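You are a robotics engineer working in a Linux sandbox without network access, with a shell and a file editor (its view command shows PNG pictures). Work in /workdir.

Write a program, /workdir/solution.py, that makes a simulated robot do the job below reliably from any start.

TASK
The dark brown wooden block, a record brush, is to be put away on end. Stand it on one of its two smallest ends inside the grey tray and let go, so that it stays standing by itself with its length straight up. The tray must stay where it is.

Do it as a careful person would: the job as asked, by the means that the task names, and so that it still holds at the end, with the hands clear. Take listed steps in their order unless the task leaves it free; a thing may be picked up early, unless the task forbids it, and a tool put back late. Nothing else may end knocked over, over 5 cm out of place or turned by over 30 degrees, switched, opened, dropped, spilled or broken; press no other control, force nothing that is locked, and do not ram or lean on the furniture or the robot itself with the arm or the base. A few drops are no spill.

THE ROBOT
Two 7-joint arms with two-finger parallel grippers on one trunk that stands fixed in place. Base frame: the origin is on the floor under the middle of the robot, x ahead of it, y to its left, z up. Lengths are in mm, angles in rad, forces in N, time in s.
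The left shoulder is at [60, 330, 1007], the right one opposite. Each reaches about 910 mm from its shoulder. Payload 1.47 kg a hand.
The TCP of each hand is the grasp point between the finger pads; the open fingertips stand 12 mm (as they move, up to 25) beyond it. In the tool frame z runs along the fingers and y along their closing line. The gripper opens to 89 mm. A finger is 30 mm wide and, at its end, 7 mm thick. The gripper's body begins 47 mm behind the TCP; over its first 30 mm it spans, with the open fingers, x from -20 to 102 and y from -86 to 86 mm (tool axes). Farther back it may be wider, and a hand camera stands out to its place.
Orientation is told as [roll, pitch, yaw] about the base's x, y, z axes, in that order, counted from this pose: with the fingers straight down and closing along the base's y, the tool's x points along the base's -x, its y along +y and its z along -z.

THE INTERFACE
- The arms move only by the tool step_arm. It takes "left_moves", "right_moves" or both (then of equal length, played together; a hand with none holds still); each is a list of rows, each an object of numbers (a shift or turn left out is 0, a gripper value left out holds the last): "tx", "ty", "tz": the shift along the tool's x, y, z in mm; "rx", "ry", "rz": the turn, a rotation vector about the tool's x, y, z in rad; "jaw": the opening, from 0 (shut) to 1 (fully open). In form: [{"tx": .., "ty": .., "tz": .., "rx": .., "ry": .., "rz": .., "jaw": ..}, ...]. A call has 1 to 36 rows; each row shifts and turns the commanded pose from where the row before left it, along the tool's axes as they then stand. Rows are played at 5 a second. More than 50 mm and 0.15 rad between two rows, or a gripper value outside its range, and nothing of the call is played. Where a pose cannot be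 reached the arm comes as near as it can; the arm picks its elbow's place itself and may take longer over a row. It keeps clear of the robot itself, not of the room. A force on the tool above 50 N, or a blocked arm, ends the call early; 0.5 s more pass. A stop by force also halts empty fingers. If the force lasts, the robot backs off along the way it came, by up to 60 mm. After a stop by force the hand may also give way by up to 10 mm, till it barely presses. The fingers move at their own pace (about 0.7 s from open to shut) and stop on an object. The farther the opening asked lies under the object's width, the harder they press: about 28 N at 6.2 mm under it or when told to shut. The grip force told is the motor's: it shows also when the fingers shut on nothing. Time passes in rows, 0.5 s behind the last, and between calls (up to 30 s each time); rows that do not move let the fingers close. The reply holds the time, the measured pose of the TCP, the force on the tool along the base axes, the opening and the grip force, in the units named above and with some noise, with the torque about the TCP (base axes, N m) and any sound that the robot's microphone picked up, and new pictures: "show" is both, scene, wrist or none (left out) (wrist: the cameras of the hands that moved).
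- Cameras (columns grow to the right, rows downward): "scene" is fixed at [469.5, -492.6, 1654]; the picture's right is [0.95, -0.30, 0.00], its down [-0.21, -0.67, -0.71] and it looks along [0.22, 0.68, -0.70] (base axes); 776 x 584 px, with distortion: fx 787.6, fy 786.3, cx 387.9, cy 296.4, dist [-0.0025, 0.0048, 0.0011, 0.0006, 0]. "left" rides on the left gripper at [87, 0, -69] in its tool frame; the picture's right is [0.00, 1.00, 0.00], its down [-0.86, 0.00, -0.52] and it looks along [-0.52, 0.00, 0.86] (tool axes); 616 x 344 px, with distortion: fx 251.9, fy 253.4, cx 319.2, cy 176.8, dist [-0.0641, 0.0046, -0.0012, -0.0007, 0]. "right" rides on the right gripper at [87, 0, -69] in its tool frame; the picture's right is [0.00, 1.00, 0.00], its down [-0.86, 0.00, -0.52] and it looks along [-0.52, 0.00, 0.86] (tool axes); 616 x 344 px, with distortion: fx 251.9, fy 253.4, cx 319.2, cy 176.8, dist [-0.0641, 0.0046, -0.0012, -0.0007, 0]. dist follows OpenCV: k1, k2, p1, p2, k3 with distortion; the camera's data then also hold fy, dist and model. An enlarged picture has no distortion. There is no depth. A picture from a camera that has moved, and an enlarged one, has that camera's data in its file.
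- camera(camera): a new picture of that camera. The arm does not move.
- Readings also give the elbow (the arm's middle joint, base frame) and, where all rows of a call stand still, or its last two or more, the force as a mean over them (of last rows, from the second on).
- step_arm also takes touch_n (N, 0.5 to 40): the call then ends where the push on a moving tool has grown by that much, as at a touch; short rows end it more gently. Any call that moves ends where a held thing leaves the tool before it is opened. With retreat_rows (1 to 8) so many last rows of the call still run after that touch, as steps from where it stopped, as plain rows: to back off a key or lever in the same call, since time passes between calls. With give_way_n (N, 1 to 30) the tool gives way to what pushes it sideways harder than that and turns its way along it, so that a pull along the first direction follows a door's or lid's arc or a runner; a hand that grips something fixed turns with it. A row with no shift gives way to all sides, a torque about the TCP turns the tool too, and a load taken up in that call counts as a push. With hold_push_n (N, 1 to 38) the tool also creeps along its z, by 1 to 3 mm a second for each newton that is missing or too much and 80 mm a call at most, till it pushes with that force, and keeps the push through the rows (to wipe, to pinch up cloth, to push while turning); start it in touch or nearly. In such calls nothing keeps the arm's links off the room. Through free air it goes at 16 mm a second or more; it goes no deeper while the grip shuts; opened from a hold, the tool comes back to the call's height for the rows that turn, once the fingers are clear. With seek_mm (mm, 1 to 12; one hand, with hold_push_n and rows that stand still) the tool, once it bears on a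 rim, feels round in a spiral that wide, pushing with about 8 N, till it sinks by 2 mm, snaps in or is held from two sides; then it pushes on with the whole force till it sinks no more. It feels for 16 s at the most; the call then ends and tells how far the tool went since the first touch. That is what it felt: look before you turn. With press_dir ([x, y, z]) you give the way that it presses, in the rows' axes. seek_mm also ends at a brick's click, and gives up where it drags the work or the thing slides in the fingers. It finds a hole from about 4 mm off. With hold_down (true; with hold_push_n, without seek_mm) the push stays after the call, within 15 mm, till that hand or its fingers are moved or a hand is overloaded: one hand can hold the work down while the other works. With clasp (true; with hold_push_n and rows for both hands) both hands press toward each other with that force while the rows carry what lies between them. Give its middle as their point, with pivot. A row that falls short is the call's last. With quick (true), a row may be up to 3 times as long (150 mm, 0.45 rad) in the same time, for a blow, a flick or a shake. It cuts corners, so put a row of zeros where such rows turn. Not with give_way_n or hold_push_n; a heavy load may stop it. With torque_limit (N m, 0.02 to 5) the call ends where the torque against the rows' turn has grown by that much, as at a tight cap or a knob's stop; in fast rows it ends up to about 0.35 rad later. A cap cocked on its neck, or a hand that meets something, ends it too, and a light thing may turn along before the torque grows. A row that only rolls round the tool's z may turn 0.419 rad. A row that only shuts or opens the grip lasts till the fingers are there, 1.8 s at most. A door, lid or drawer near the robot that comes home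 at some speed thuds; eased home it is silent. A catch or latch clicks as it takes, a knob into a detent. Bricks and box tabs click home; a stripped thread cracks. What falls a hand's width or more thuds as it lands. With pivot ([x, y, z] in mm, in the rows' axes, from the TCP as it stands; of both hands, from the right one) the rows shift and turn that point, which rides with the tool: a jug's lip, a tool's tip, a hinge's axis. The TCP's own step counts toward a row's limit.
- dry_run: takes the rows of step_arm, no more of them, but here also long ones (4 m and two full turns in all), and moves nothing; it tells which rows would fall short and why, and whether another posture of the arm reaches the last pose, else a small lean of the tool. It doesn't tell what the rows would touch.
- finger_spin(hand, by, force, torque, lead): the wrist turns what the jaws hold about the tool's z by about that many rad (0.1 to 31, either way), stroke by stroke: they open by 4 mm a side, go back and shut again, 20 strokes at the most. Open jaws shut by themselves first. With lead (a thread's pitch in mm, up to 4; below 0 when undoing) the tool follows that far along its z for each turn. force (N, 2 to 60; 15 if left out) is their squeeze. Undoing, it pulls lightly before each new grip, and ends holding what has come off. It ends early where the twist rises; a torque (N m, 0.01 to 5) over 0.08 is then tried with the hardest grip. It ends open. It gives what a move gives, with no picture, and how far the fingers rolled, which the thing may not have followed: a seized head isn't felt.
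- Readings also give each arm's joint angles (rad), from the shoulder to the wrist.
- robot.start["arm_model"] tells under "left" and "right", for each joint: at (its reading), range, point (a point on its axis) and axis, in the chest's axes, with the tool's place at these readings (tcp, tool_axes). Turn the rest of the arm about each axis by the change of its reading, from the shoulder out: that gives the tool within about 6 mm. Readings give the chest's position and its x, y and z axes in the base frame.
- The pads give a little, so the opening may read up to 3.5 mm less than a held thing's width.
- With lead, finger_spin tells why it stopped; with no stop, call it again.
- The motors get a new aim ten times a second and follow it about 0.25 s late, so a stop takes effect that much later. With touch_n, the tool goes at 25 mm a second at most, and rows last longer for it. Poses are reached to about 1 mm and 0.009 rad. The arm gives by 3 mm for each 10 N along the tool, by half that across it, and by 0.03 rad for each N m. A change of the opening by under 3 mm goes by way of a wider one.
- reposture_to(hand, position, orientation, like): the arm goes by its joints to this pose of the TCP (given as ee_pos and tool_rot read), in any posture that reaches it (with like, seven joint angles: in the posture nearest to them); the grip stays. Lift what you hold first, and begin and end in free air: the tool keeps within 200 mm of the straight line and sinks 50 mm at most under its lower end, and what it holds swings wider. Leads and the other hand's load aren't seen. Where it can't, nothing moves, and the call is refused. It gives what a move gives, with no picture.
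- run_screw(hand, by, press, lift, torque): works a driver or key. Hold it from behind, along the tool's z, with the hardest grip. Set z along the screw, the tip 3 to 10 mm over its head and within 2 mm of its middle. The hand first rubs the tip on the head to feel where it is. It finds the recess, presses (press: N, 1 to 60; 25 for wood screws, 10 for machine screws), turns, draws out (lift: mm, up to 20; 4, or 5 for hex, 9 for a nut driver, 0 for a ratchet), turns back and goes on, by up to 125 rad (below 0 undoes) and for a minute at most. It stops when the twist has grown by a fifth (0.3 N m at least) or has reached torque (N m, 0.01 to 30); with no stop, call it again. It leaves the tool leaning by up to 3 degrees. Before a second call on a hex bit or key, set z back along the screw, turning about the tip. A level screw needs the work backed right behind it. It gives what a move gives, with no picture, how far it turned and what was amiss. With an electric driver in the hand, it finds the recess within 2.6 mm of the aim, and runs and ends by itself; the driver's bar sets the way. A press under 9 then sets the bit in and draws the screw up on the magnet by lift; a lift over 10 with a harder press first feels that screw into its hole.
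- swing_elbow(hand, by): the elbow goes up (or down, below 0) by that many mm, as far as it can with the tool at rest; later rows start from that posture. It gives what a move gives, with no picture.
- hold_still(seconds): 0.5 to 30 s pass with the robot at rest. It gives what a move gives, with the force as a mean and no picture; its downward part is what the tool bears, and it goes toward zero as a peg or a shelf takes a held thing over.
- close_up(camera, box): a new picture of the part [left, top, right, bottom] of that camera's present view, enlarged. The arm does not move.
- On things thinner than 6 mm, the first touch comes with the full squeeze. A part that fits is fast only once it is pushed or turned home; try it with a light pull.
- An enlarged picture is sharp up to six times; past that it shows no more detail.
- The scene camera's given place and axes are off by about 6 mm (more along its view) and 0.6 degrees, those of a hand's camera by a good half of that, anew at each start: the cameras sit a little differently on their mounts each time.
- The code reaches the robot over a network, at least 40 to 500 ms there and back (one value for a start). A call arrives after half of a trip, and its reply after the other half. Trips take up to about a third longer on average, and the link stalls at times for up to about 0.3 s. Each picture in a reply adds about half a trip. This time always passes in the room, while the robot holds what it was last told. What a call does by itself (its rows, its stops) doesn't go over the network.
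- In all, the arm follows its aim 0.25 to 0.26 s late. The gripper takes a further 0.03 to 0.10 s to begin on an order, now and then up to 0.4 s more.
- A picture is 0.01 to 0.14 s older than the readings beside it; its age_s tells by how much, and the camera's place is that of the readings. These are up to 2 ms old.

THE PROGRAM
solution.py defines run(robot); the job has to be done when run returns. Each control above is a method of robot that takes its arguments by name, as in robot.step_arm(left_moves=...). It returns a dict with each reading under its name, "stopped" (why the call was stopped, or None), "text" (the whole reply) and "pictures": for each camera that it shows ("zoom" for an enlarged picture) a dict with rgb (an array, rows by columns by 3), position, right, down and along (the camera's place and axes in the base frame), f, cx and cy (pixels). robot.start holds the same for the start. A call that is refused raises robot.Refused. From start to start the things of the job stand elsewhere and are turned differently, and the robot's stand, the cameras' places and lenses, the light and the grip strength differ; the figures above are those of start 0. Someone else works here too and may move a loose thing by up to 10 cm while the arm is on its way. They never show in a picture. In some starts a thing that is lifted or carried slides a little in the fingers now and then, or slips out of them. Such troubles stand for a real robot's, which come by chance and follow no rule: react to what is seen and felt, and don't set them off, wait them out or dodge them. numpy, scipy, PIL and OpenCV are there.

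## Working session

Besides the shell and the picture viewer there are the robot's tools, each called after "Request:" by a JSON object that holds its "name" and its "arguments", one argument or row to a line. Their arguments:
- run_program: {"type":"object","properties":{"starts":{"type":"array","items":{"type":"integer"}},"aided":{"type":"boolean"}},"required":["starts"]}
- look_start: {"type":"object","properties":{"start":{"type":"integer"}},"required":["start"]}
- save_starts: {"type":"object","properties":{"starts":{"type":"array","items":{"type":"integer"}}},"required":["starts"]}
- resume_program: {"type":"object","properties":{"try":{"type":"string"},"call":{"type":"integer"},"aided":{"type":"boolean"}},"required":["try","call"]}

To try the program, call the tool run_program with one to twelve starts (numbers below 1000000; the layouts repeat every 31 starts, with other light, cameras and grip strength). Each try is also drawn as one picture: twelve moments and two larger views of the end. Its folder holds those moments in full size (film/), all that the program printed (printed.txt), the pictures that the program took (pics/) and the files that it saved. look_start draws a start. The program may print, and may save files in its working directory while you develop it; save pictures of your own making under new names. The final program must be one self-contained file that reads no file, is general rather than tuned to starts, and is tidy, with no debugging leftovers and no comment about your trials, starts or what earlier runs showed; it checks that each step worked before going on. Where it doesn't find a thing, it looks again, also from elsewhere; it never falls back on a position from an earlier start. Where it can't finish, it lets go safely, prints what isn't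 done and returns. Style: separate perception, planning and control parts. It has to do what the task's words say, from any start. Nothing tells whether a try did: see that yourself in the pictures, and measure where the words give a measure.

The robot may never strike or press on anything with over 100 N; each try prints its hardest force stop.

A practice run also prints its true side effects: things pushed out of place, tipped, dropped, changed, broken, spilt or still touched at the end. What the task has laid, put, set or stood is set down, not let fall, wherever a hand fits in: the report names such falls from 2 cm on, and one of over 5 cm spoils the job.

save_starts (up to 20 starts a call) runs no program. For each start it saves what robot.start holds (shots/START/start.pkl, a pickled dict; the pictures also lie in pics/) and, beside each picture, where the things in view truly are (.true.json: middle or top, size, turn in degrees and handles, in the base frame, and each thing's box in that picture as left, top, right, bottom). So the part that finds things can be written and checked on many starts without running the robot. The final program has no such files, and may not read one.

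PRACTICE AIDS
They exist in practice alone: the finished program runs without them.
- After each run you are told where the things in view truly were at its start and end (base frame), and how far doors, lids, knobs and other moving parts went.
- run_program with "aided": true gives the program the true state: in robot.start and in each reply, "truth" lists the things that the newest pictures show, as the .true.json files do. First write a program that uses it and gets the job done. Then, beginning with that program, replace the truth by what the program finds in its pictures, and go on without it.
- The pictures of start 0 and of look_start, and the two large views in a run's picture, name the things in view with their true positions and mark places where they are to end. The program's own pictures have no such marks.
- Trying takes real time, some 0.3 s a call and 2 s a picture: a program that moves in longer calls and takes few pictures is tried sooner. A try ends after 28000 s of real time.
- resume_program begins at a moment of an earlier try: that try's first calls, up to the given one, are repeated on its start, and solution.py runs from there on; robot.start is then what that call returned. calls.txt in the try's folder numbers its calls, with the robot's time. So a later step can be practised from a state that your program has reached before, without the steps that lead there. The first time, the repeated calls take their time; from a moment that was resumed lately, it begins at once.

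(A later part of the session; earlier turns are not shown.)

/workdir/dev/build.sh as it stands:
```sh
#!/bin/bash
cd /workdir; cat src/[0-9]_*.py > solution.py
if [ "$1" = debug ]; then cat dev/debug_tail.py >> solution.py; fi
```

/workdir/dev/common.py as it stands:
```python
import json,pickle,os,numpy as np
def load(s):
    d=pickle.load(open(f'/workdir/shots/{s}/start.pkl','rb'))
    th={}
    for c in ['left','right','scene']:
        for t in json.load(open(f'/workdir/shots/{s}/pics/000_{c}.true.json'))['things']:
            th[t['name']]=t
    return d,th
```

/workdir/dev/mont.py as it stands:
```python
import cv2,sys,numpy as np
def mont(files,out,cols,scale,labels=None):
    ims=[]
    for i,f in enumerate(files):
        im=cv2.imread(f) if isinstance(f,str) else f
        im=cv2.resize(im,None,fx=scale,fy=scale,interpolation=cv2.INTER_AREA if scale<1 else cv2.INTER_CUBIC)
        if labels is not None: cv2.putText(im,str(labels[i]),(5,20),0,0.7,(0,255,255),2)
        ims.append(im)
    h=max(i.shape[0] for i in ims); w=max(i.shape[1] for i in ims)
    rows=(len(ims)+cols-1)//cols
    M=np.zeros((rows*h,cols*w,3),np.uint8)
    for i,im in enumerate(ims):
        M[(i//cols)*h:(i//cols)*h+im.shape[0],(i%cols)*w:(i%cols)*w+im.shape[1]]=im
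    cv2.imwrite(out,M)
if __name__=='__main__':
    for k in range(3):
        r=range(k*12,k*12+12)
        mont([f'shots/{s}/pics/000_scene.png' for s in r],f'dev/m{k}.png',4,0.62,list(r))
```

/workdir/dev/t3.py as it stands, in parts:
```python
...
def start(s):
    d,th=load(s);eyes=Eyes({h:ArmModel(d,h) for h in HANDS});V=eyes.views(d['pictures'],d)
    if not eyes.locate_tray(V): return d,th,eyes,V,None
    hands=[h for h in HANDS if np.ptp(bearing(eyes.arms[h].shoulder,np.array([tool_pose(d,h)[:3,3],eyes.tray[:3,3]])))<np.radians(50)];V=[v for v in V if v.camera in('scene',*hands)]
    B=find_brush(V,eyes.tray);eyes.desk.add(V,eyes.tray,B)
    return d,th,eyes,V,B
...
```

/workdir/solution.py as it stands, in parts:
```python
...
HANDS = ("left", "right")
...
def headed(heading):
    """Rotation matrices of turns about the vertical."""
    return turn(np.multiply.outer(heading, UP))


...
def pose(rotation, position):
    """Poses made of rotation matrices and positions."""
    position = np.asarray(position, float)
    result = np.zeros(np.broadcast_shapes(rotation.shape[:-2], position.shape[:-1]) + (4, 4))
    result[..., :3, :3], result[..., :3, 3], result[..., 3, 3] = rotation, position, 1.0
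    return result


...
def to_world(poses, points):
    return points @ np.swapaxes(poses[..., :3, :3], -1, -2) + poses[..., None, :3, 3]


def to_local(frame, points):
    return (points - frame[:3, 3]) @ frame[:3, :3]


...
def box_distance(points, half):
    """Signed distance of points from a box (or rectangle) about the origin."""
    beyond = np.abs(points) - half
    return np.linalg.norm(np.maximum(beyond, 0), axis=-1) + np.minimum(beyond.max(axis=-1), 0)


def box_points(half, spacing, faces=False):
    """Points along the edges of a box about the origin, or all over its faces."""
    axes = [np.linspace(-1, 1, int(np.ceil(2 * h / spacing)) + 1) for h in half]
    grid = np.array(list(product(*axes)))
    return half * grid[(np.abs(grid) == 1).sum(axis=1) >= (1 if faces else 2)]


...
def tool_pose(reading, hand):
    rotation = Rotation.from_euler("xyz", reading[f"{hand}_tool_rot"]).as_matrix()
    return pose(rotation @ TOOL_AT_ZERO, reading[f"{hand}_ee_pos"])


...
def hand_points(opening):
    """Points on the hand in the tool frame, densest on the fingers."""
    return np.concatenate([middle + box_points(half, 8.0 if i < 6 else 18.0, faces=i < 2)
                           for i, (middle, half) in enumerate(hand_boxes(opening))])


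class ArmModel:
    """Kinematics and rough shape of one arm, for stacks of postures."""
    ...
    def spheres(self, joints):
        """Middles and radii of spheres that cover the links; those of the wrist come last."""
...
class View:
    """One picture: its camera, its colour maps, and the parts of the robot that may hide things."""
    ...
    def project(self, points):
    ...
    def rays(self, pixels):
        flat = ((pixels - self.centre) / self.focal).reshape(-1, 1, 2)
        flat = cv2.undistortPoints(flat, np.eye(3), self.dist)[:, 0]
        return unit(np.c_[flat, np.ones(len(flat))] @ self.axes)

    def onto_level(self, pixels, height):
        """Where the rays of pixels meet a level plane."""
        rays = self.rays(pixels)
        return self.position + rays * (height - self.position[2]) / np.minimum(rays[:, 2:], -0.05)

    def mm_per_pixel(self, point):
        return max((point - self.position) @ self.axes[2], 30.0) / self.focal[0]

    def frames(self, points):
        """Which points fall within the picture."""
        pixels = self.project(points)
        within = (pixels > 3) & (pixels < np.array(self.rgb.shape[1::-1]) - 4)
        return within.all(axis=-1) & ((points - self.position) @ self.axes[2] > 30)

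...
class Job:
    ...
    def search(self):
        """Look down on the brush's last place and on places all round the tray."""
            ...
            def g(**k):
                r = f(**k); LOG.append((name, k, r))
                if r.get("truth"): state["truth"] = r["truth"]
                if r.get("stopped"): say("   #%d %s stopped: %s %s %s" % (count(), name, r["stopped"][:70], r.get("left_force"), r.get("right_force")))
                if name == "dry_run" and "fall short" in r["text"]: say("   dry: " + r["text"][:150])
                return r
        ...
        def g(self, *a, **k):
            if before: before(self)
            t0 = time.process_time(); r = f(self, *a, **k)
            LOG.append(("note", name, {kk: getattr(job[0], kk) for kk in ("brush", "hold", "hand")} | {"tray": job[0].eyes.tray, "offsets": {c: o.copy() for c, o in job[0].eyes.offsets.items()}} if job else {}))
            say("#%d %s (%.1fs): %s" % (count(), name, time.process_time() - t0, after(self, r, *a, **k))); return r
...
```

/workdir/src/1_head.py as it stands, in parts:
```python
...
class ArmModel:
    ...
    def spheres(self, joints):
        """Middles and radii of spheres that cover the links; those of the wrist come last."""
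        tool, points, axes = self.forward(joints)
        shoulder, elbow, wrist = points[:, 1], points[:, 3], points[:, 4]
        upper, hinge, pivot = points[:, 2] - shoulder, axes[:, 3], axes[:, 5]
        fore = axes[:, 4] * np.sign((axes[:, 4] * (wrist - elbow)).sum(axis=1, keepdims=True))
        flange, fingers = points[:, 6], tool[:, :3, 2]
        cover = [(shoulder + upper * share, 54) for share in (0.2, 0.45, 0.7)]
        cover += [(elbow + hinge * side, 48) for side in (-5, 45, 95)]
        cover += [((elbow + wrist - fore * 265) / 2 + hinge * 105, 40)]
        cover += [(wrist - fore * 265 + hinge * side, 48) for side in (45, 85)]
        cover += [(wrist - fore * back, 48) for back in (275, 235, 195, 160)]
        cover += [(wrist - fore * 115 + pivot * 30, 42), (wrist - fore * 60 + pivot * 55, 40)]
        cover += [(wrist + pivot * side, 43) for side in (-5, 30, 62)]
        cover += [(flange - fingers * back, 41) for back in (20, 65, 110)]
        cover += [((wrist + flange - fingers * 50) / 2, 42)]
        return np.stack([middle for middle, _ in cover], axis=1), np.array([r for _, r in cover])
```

View /workdir/dev/m5.png

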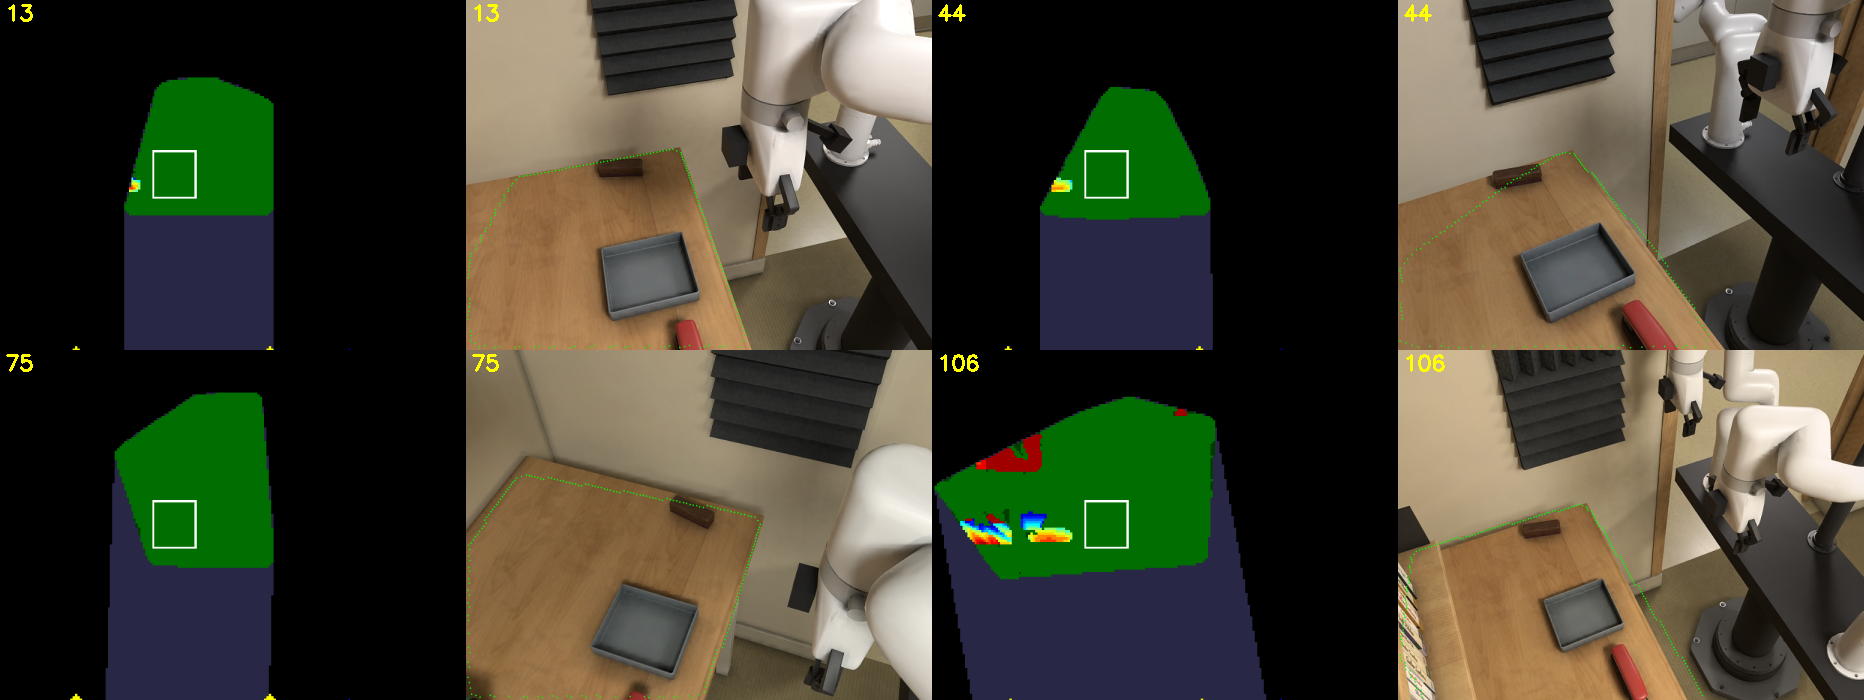

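```bash
cd /workdir/dev && cat > t45.py <<'EOF'
import sys,pickle;sys.path.insert(0,'/workdir')
from solution import *
np.set_printoptions(precision=0,suppress=True,linewidth=250)
L=[l for l in pickle.load(open('/workdir/runs/024_start106/log.pkl','rb')) if l[0]!='note']
st=L[0][2];v=View('scene',st['pictures']['scene'],[],None)
for nm,p,z in(('frame foot L',(422,378),90),('frame foot R',(440,373),90),('skirting end',(440,392),0),('skirting L',(396,408),0),('desk corner',(314,256),850),('other frame',(675,248),0)):
    print(nm,v.onto_level(np.array([p],float),z)[0])
arm=ArmModel(st,'right')
def ony(p,y):
    r=v.rays(np.array([p],float))[0];return v.position+r*(y-v.position[1])/r[1]
for y in(-360,-380,-400):
    print(y,'frame',ony((445,100),y),ony((464,100),y),'foam',ony((380,150),y),ony((208,198),y))
for i in(0,4,8,13,33,38,43):
    r=L[i][2];q=np.array(r['right_joint angles']);m,rad=arm.spheres(q[None])
    print(i,q.round(2).tolist(),r['right_ee_pos'],'elbow',r['right_elbow'])
    if i in(8,43): print(np.c_[m[0],rad,m[0][:,1]-rad])
im=L[10][2]['pictures']['scene']['rgb'][...,::-1].copy();q=np.array(L[9][2]['right_joint angles']);m,rad=arm.spheres(q[None])
for c,r in zip(m[0],rad): cv2.circle(im,tuple(v.project(c[None])[0].astype(int).tolist()),int(r/v.mm_per_pixel(c)),(0,255,0),1)
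cv2.imwrite('m5.png',cv2.resize(im[:400,250:],None,fx=2,fy=2))
EOF
python t45.py
```

```text
frame foot L [ 270. -427.   90.]
frame foot R [ 219. -422.   90.]
skirting end [ 218. -413.    0.]
skirting L [ 350. -416.    0.]
desk corner [ 554. -330.  850.]
other frame [-696. -586.    0.]
-360 frame [ 299. -360. 1088.] [ 264. -360. 1077.] foam [ 414. -360. 1023.] [ 704. -360. 1030.]
-380 frame [ 288. -380. 1070.] [ 252. -380. 1058.] foam [ 405. -380. 1002.] [ 702. -380. 1011.]
-400 frame [ 277. -400. 1051.] [ 240. -400. 1039.] foam [ 397. -400.  982.] [ 700. -400.  991.]
0 [1.13, -0.76, -0.41, 2.0, -0.29, 1.84, -2.4] [306.3, -244.2, 1169.4] elbow [6.4, -489.7, 1250.1]
4 [0.68, -0.48, -0.57, 2.53, -1.42, 0.46, 1.43] [540.9, -300.3, 1035.5] elbow [1.9, -411.9, 1289.9]
8 [0.66, -0.45, -0.57, 2.54, -1.49, 0.42, 1.51] [540.6, -304.2, 1023.2] elbow [10.0, -406.3, 1289.2]
[[  40. -346. 1060.   54. -400.]
 [  15. -365. 1126.   54. -419.]
 [ -10. -384. 1192.   54. -438.]
 [   9. -411. 1289.   48. -459.]
 [   2. -363. 1301.   48. -411.]
 [  -4. -314. 1313.   48. -362.]
 [  48. -300. 1326.   40. -340.]
 [ 109. -354. 1322.   48. -402.]
 [ 104. -315. 1332.   48. -363.]
 [ 107. -400. 1317.   48. -448.]
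 [ 139. -390. 1296.   48. -438.]
 [ 172. -381. 1274.   48. -429.]
 [ 200. -372. 1256.   48. -420.]
 [ 219. -356. 1208.   42. -398.]
 [ 250. -338. 1159.   40. -378.]
 [ 333. -335. 1174.   43. -378.]
 [ 313. -328. 1146.   43. -371.]
 [ 294. -322. 1121.   43. -365.]
 [ 409. -274. 1127.   41. -315.]
 [ 374. -266. 1155.   41. -307.]
 [ 340. -259. 1182.   41. -300.]
 [ 358. -302. 1158.   42. -344.]]
13 [0.65, -0.44, -0.58, 2.53, -1.49, 0.39, 1.48] [542.1, -301.5, 1024.7] elbow [10.0, -405.8, 1290.3]
33 [0.31, -0.26, -0.16, 2.67, 0.24, -0.2, -0.25] [562.2, -280.0, 1009.3] elbow [40.1, -345.1, 1304.5]
38 [0.33, -0.3, -0.18, 2.67, 0.26, -0.16, -0.3] [556.9, -284.8, 1016.2] elbow [29.5, -352.2, 1300.7]
43 [0.64, -0.37, -0.36, 2.49, -0.6, 0.58, 0.94] [507.6, -232.3, 992.5] elbow [22.7, -382.5, 1298.1]
[[  43. -343. 1062.   54. -397.]
 [  22. -358. 1130.   54. -412.]
 [   0. -374. 1198.   54. -428.]
 [  24. -385. 1297.   48. -433.]
 [   9. -338. 1304.   48. -386.]
 [  -6. -291. 1310.   48. -339.]
 [  43. -267. 1323.   40. -307.]
 [ 112. -309. 1327.   48. -357.]
 [ 100. -272. 1332.   48. -320.]
 [ 117. -355. 1327.   48. -403.]
 [ 149. -343. 1305.   48. -391.]
 [ 180. -330. 1284.   48. -378.]
 [ 208. -319. 1265.   48. -367.]
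 [ 227. -282. 1230.   42. -324.]
 [ 256. -246. 1192.   40. -286.]
 [ 336. -273. 1182.   43. -316.]
 [ 317. -246. 1169.   43. -289.]
 [ 299. -222. 1157.   43. -265.]
 [ 423. -223. 1140.   41. -264.]
 [ 400. -221. 1178.   41. -262.]
 [ 378. -218. 1217.   41. -259.]
 [ 371. -245. 1173.   42. -287.]]
```

View /workdir/dev/m5.png

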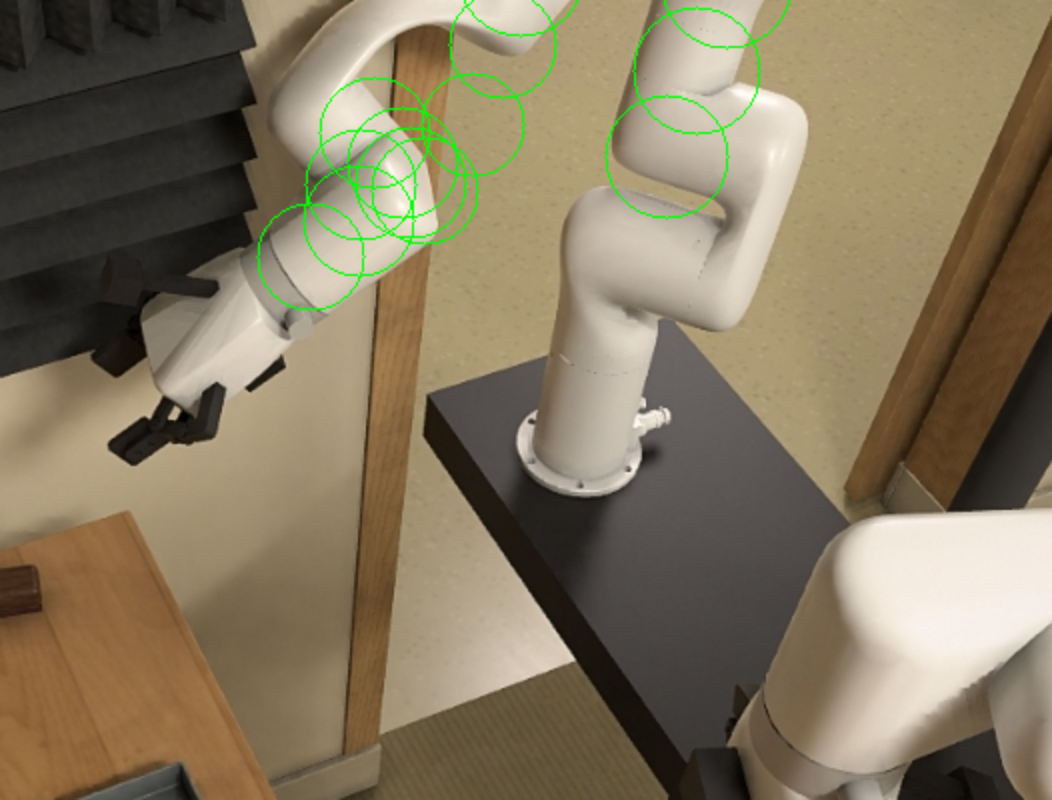

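```bash
cd /workdir/dev && cat > t46.py <<'EOF'
import sys,pickle,glob;sys.path.insert(0,'/workdir')
from solution import *
from common import load
from mont import mont
ims=[]
def draw(st,rd,pic):
    v=View('scene',pic,[],None);im=pic['rgb'][...,::-1].copy()
    for h in HANDS:
        m,rad=ArmModel(st,h).spheres(np.array([rd[h+'_joint angles']]))
        for k,(c,r) in enumerate(zip(m[0],rad)):
            if (c-v.position)@v.axes[2]>100: cv2.circle(im,tuple(v.project(c[None])[0].astype(int).tolist()),int(r/v.mm_per_pixel(c)),(0,0,255) if k in(13,14,17) else (0,200,0),1)
    return im
for s in (106,62,93,1):
    d,_=load(s);ims.append(draw(d,d,d['pictures']['scene']))
L=[l for l in pickle.load(open('/workdir/runs/024_start106/log.pkl','rb')) if l[0]!='note']
ims.append(draw(L[0][2],L[43][2],L[44][2]['pictures']['scene']))
L=[l for l in pickle.load(open('/workdir/runs/024_start110/log.pkl','rb')) if l[0]!='note']
rd=None;out=[]
for n,k,r in L:
    if n in('step_arm','reposture_to'): rd=r
    if n=='camera' and 'scene' in r['pictures']: out.append(draw(L[0][2],rd,r['pictures']['scene']))
ims.append(out[-1])
mont(ims,'m5.png',3,0.85)
print(L[0][2]['arm_model'])
EOF
python t46.py
```

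```text
{'left': {'at': [1.13045, -0.46757, -0.4386, 2.03174, -0.19268, 1.53938, -2.40175], 'range': [[-3.05433, 3.05433], [-2.02458, 2.05949], [-3.05433, 3.05433], [-0.05236, 3.15905], [-3.05433, 3.05433], [-1.65806, 3.10669], [-3.05433, 3.05433]], 'point': [[60.0, 330.0, 0.0], [60.0, 330.0, 0.0], [3.7, 449.5, 261.5], [42.0, 420.6, 283.0], [306.5, 199.1, 348.2], [306.5, 199.1, 348.2], [362.6, 147.9, 251.2]], 'axis': [[0.0, 0.0, -1.0], [0.9046, 0.4263, 0.0], [0.1922, -0.4078, -0.8926], [0.6574, 0.7288, -0.1915], [-0.7381, 0.674, 0.0315], [0.6743, 0.7385, 0.0], [0.0001, 0.0, 1.0]], 'slides': [False, False, False, False, False, False, False], 'tcp': [362.6, 147.9, 101.4], 'tool_axes': [[-1.0, 0.0002, 0.0001], [0.0002, 1.0, 0.0], [-0.0001, 0.0, -1.0]]}, 'right': {'at': [0.97704, -0.3077, -0.30386, 1.73049, -0.09163, 1.70484, -2.4672], 'range': [[-3.05433, 3.05433], [-2.02458, 2.05949], [-3.05433, 3.05433], [-0.05236, 3.15905], [-3.05433, 3.05433], [-1.65806, 3.10669], [-3.05433, 3.05433]], 'point': [[60.0, -330.0, 0.0], [60.0, -330.0, 0.0], [10.4, -403.5, 279.2], [50.1, -372.8, 294.4], [311.6, -172.8, 416.7], [311.6, -172.8, 416.7], [371.0, -125.4, 319.7]], 'axis': [[0.0, 0.0, 1.0], [-0.8288, 0.5596, 0.0], [-0.1694, -0.251, 0.9531], [-0.6312, 0.7703, 0.0906], [0.7742, 0.6187, 0.1336], [-0.6243, 0.7812, 0.0], [0.0, 0.0, -1.0]], 'slides': [False, False, False, False, False, False, False], 'tcp': [371.0, -125.4, 169.9], 'tool_axes': [[-1.0, 0.0002, 0.0], [0.0002, 1.0, 0.0], [0.0, 0.0, -1.0]]}}
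```

View /workdir/dev/m5.png

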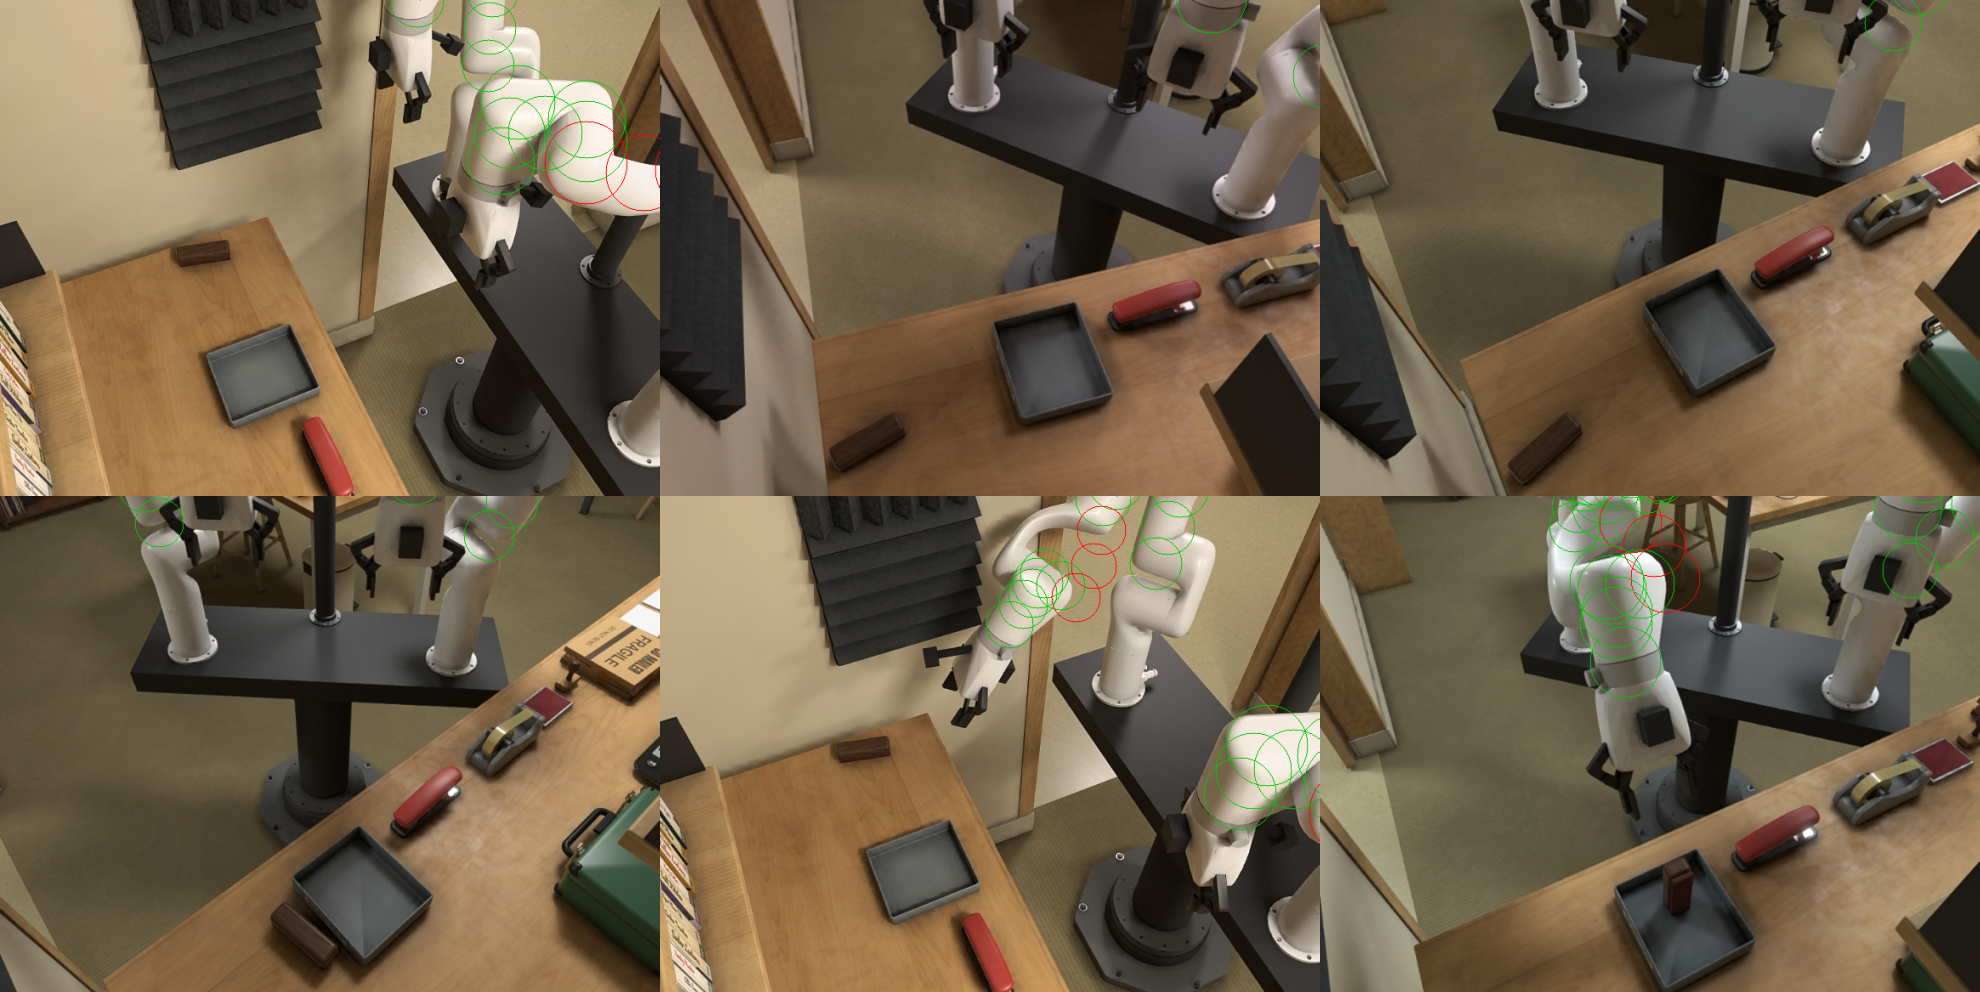

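```bash
cd /workdir && python - <<'EOF'
import re
p='src/1_head.py';s=open(p).read()
old="""        upper, hinge, pivot = points[:, 2] - shoulder, axes[:, 3], axes[:, 5]
"""
new="""        upper, hinge, pivot = points[:, 2] - shoulder, axes[:, 3] * mirror, axes[:, 5] * mirror
"""
assert old in s
s=s.replace(old,new)
old="""        shoulder, elbow, wrist = points[:, 1], points[:, 3], points[:, 4]
        upper,"""
new="""        shoulder, elbow, wrist = points[:, 1], points[:, 3], points[:, 4]
        mirror = np.sign(self.shoulder[1])
        upper,"""
assert old in s
s=s.replace(old,new)
open(p,'w').write(s)
EOF
dev/build.sh; cd dev; sed -i 's/for s in (106,62,93,1):/for s in (106,44,55,25):/' t46.py && sed -i '$d' t46.py && python t46.py
```

```text
(no output)
```

View /workdir/dev/m5.png

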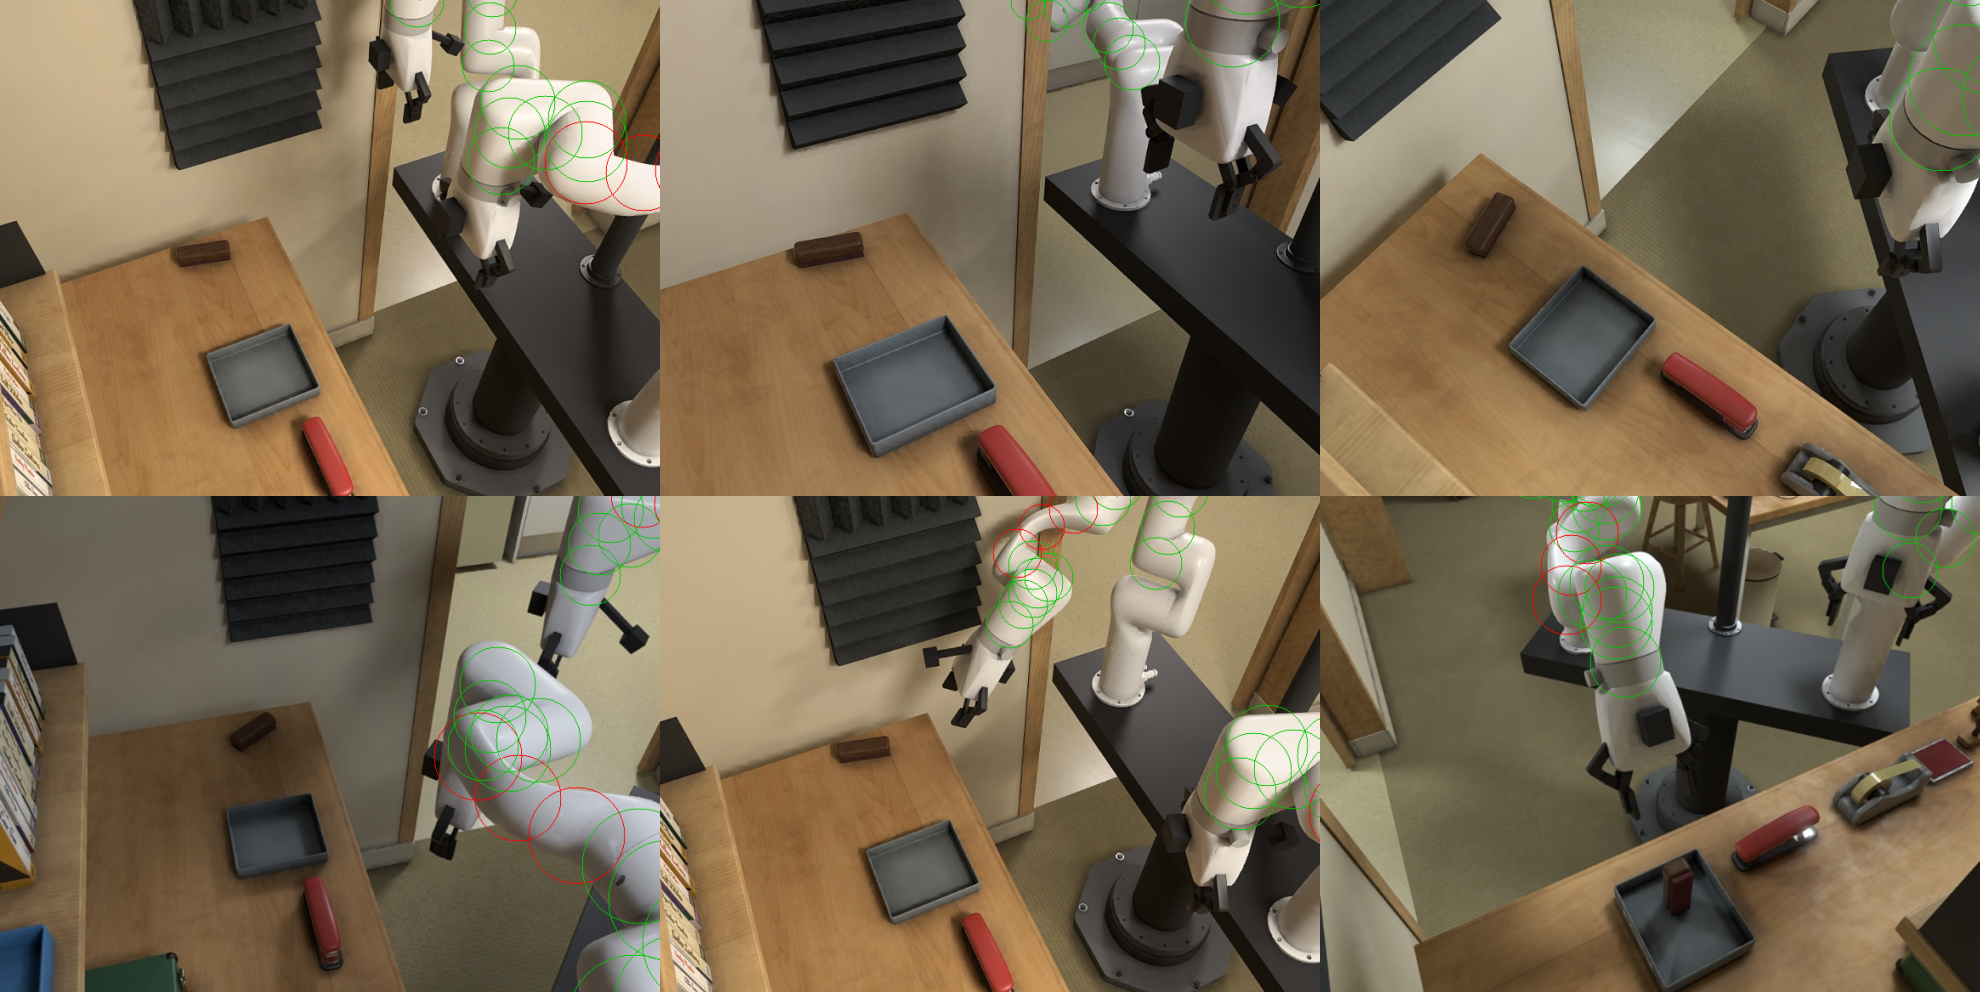

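```bash
cd /workdir/dev && cat > room.py <<'EOF'
import sys;sys.path.insert(0,'/workdir')
from solution import *
# dev only: the room in the tray's frame (x, y, z spans with z over the floor)
SPANS={'wall':((-400,900),(-520,-400),(0,2200)),'frame':((-440,-390),(-520,-392),(0,2200)),'foam':((-275,30),(-400,-350),(1000,1600))}
def boxes(t):
    T=pose(headed(np.radians(t['yaw'])),[*t['centre'][:2],0]);out={}
    for k,s in SPANS.items():
        s=np.array(s,float);out[k]=(T@pose(np.eye(3),s.mean(1)),(s[:,1]-s[:,0])/2)
    return out
def gaps(bx,pts,r=0):
    return {k:(box_distance(to_local(f,pts),h)-r).min() for k,(f,h) in bx.items()}
if __name__=='__main__':
    from common import load
    from mont import mont
    ims=[];L=[13,44,75,106,55,25,62,93]
    for s in L:
        d,th=load(s);v=View('scene',d['pictures']['scene'],[],None);im=d['pictures']['scene']['rgb'][...,::-1].copy()
        for (k,(f,h)),c in zip(boxes(th['recycling tray']).items(),((255,0,0),(0,0,255),(0,255,0))):
            if k=='wall': continue
            p=to_world(f,box_points(h,12.));p=p[v.frames(p)]
            for q in v.project(p).astype(int): cv2.circle(im,tuple(q.tolist()),1,c,-1)
        ims.append(im)
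    mont(ims,'m5.png',4,0.64,L)
EOF
python room.py
```

```text
(no output)
```

View /workdir/dev/m5.png

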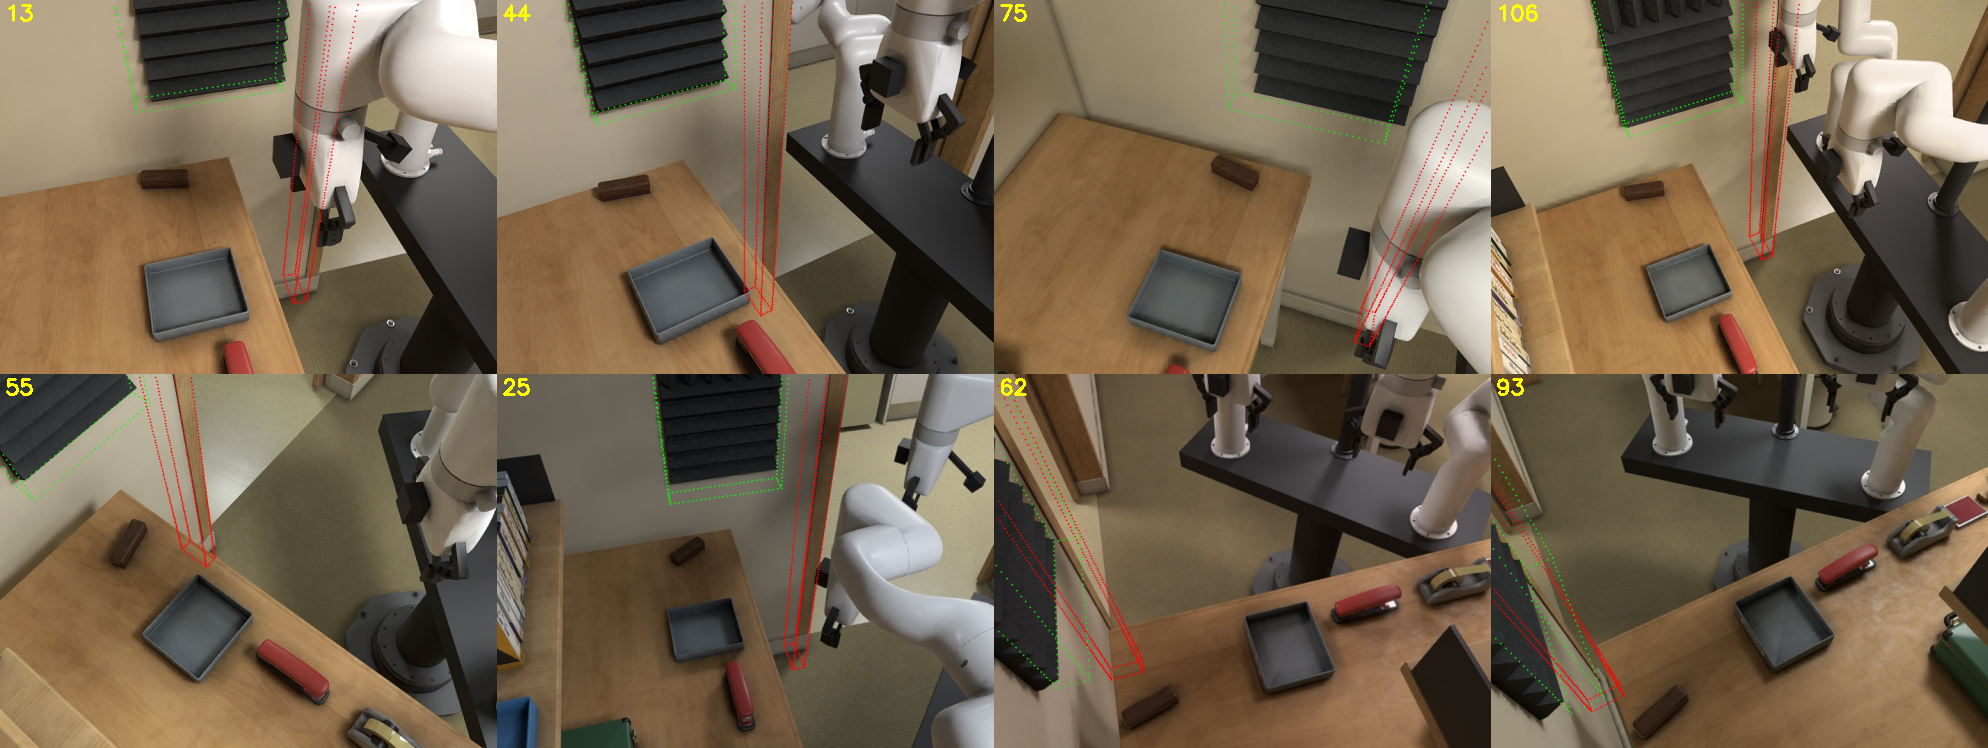

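```bash
cd /workdir/dev && sed -i "s/^SPANS=.*/SPANS={'wall':((-420,900),(-550,-430),(0,2200)),'frame':((-465,-415),(-550,-420),(0,2200)),'foam':((-280,15),(-430,-385),(985,1600))}/" room.py && python room.py
```

```text
(no output)
```

View /workdir/dev/m5.png

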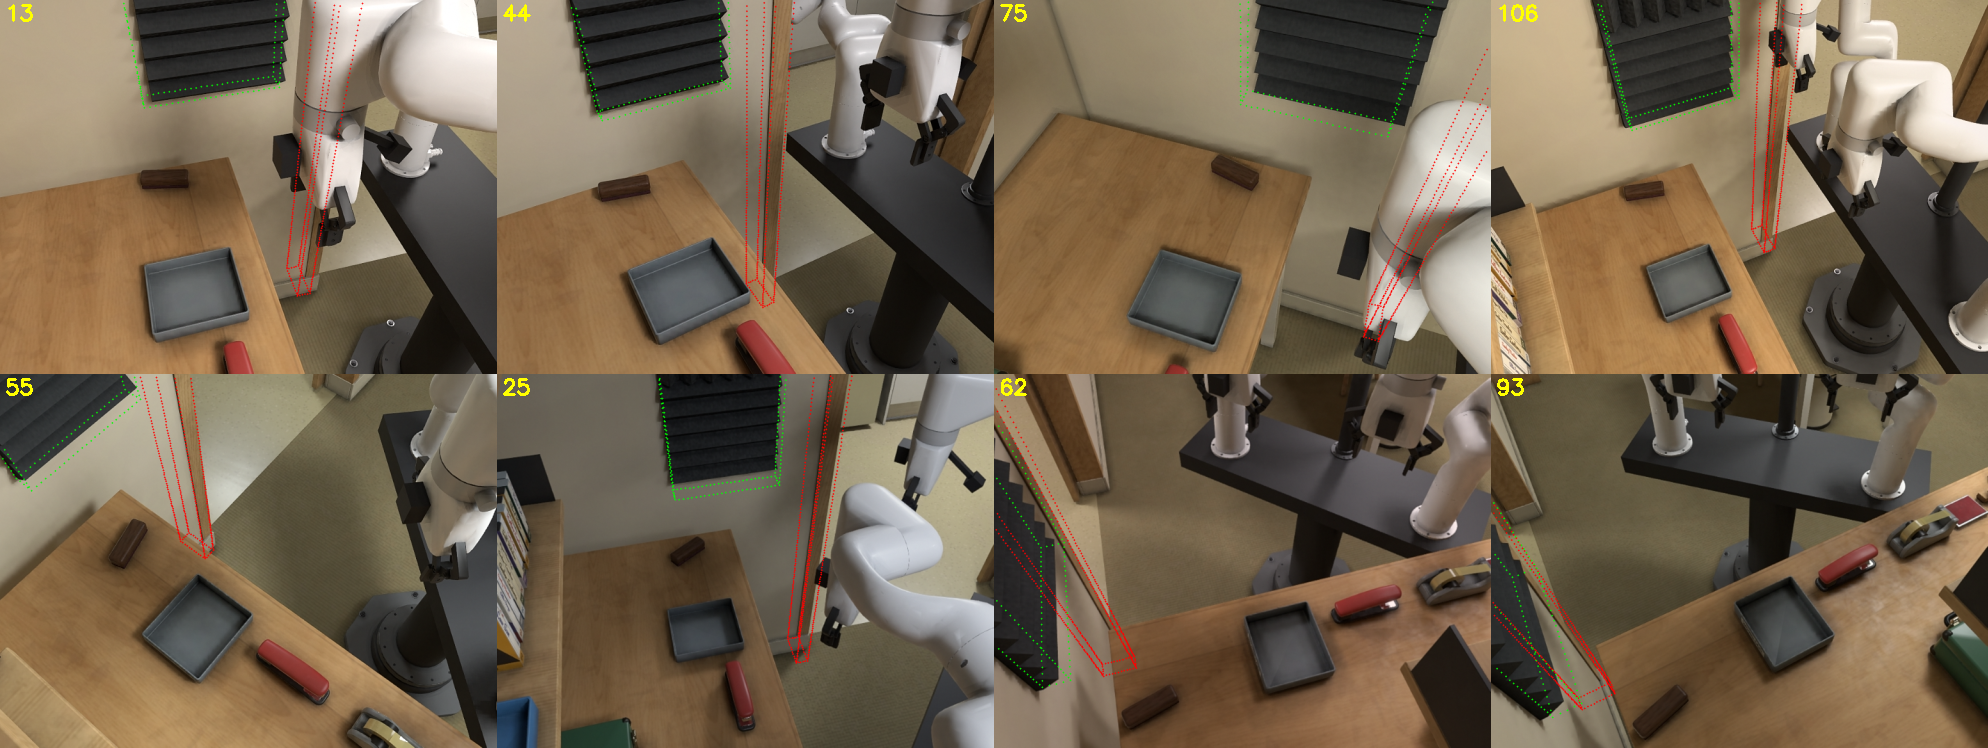

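```bash
cd /workdir/dev && cat > t47.py <<'EOF'
import sys,pickle,glob,re;sys.path.insert(0,'/workdir')
from solution import *
from common import load
from room import boxes,gaps
def run(path,verbose=False):
    L=[l for l in pickle.load(open(path,'rb')) if l[0]!='note'];st=L[0][2];s=int(re.search(r'start(\d+)',path).group(1))
    bx=boxes(load(s%31)[1]['recycling tray']);worst=(1e9,)
    for h in HANDS:
        arm=ArmModel(st,h)
        for i,(n,k,r) in enumerate(L):
            if n in('step_arm','reposture_to') and (k.get('hand')==h or h+'_moves' in k):
                m,rad=arm.spheres(np.array([r[h+'_joint angles']]));g=gaps(bx,m[0],rad);g2=gaps(bx,to_world(tool_pose(r,h),hand_points(r[h+'_grip_width'])))
                if verbose: print(i,h,{a:round(b) for a,b in g.items()},{a:round(b) for a,b in g2.items()},str(r['stopped'])[:70])
                for nm,gg in(('arm',g),('hand',g2)):
                    kk=min(gg,key=gg.get);worst=min(worst,(round(gg[kk]),h,nm,kk,i))
    return worst
run('/workdir/runs/024_start106/log.pkl',True)
for p in sorted(glob.glob('/workdir/runs/0*_start*/log.pkl')):
    try: w=run(p)
    except Exception as e: continue
    if w[0]<45: print(p.split('/')[3],w)
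EOF
python t47.py
```

```text
1 left {'wall': 665, 'frame': 665, 'foam': 620} {'wall': 622, 'frame': 620, 'foam': 579} None
2 left {'wall': 664, 'frame': 665, 'foam': 619} {'wall': 622, 'frame': 620, 'foam': 578} None
3 right {'wall': 19, 'frame': -1, 'foam': 3} {'wall': 53, 'frame': 154, 'foam': 8} None
4 right {'wall': 19, 'frame': 0, 'foam': 4} {'wall': 54, 'frame': 155, 'foam': 9} None
8 right {'wall': 20, 'frame': 0, 'foam': 2} {'wall': 50, 'frame': 153, 'foam': 5} stopped in row 6 (right hand): the arm was blocked (forearm on somethi
9 right {'wall': 21, 'frame': 1, 'foam': 4} {'wall': 55, 'frame': 156, 'foam': 10} None
13 right {'wall': 19, 'frame': -1, 'foam': -1} {'wall': 52, 'frame': 153, 'foam': 7} stopped in row 6 (right hand): the arm was blocked (forearm on somethi
14 right {'wall': 21, 'frame': 2, 'foam': 5} {'wall': 55, 'frame': 155, 'foam': 10} None
18 right {'wall': 26, 'frame': 6, 'foam': 7} {'wall': 52, 'frame': 157, 'foam': 7} stopped in row 5 (right hand): the arm was blocked; the commanded pose
19 right {'wall': 23, 'frame': 4, 'foam': 6} {'wall': 56, 'frame': 156, 'foam': 11} None
23 right {'wall': 26, 'frame': 4, 'foam': 8} {'wall': 54, 'frame': 154, 'foam': 9} stopped in row 6 (right hand): the arm was blocked (forearm on somethi
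24 right {'wall': 25, 'frame': 6, 'foam': 8} {'wall': 57, 'frame': 157, 'foam': 12} None
28 right {'wall': 21, 'frame': 16, 'foam': 34} {'wall': 40, 'frame': 128, 'foam': -5} None
29 right {'wall': 21, 'frame': 17, 'foam': 34} {'wall': 41, 'frame': 127, 'foam': -4} None
33 right {'wall': 34, 'frame': -3, 'foam': 35} {'wall': 55, 'frame': 166, 'foam': 10} stopped in row 13 (right hand): the arm was blocked (forearm on someth
34 right {'wall': 24, 'frame': 19, 'foam': 35} {'wall': 41, 'frame': 127, 'foam': -4} None
38 right {'wall': 30, 'frame': 8, 'foam': 35} {'wall': 50, 'frame': 160, 'foam': 5} stopped in row 12 (right hand): the arm was blocked (forearm on someth
39 right {'wall': 24, 'frame': 19, 'foam': 34} {'wall': 40, 'frame': 126, 'foam': -5} None
43 right {'wall': 52, 'frame': 7, 'foam': 30} {'wall': 115, 'frame': 196, 'foam': 70} stopped (right hand): the arm was blocked (forearm on something outsid
47 right {'wall': 46, 'frame': 31, 'foam': 45} {'wall': 104, 'frame': 165, 'foam': 59} None
007_start13 (44, 'left', 'hand', 'foam', 5)
012_start12 (3, 'right', 'arm', 'foam', 8)
013_start13 (42, 'left', 'hand', 'foam', 5)
014_start15 (-20, 'right', 'hand', 'foam', 32)
016_start27 (17, 'left', 'hand', 'foam', 8)
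017_start25 (7, 'right', 'hand', 'foam', 37)
024_start106 (-5, 'right', 'hand', 'foam', 28)
```

Request:
{"name": "save_starts", "arguments": {
  "starts": [3113,3144,3175,3206,3237,3268,3299,3330,3361,3392,3423,3454,3485,3516,3547,3578]
}}

```text
shots/3113: start.pkl, pics/000_scene.true.json, pics/000_right.true.json, pics/000_left.true.json
shots/3144: start.pkl, pics/000_scene.true.json, pics/000_right.true.json, pics/000_left.true.json
shots/3175: start.pkl, pics/000_scene.true.json, pics/000_right.true.json, pics/000_left.true.json
shots/3206: start.pkl, pics/000_scene.true.json, pics/000_right.true.json, pics/000_left.true.json
shots/3237: start.pkl, pics/000_scene.true.json, pics/000_right.true.json, pics/000_left.true.json
shots/3268: start.pkl, pics/000_scene.true.json, pics/000_right.true.json, pics/000_left.true.json
shots/3299: start.pkl, pics/000_scene.true.json, pics/000_right.true.json, pics/000_left.true.json
shots/3330: start.pkl, pics/000_scene.true.json, pics/000_right.true.json, pics/000_left.true.json
shots/3361: start.pkl, pics/000_scene.true.json, pics/000_right.true.json, pics/000_left.true.json
shots/3392: start.pkl, pics/000_scene.true.json, pics/000_right.true.json, pics/000_left.true.json
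shots/3423: start.pkl, pics/000_scene.true.json, pics/000_right.true.json, pics/000_left.true.json
shots/3454: start.pkl, pics/000_scene.true.json, pics/000_right.true.json, pics/000_left.true.json
shots/3485: start.pkl, pics/000_scene.true.json, pics/000_right.true.json, pics/000_left.true.json
shots/3516: start.pkl, pics/000_scene.true.json, pics/000_right.true.json, pics/000_left.true.json
shots/3547: start.pkl, pics/000_scene.true.json, pics/000_right.true.json, pics/000_left.true.json
shots/3578: start.pkl, pics/000_scene.true.json, pics/000_right.true.json, pics/000_left.true.json
```

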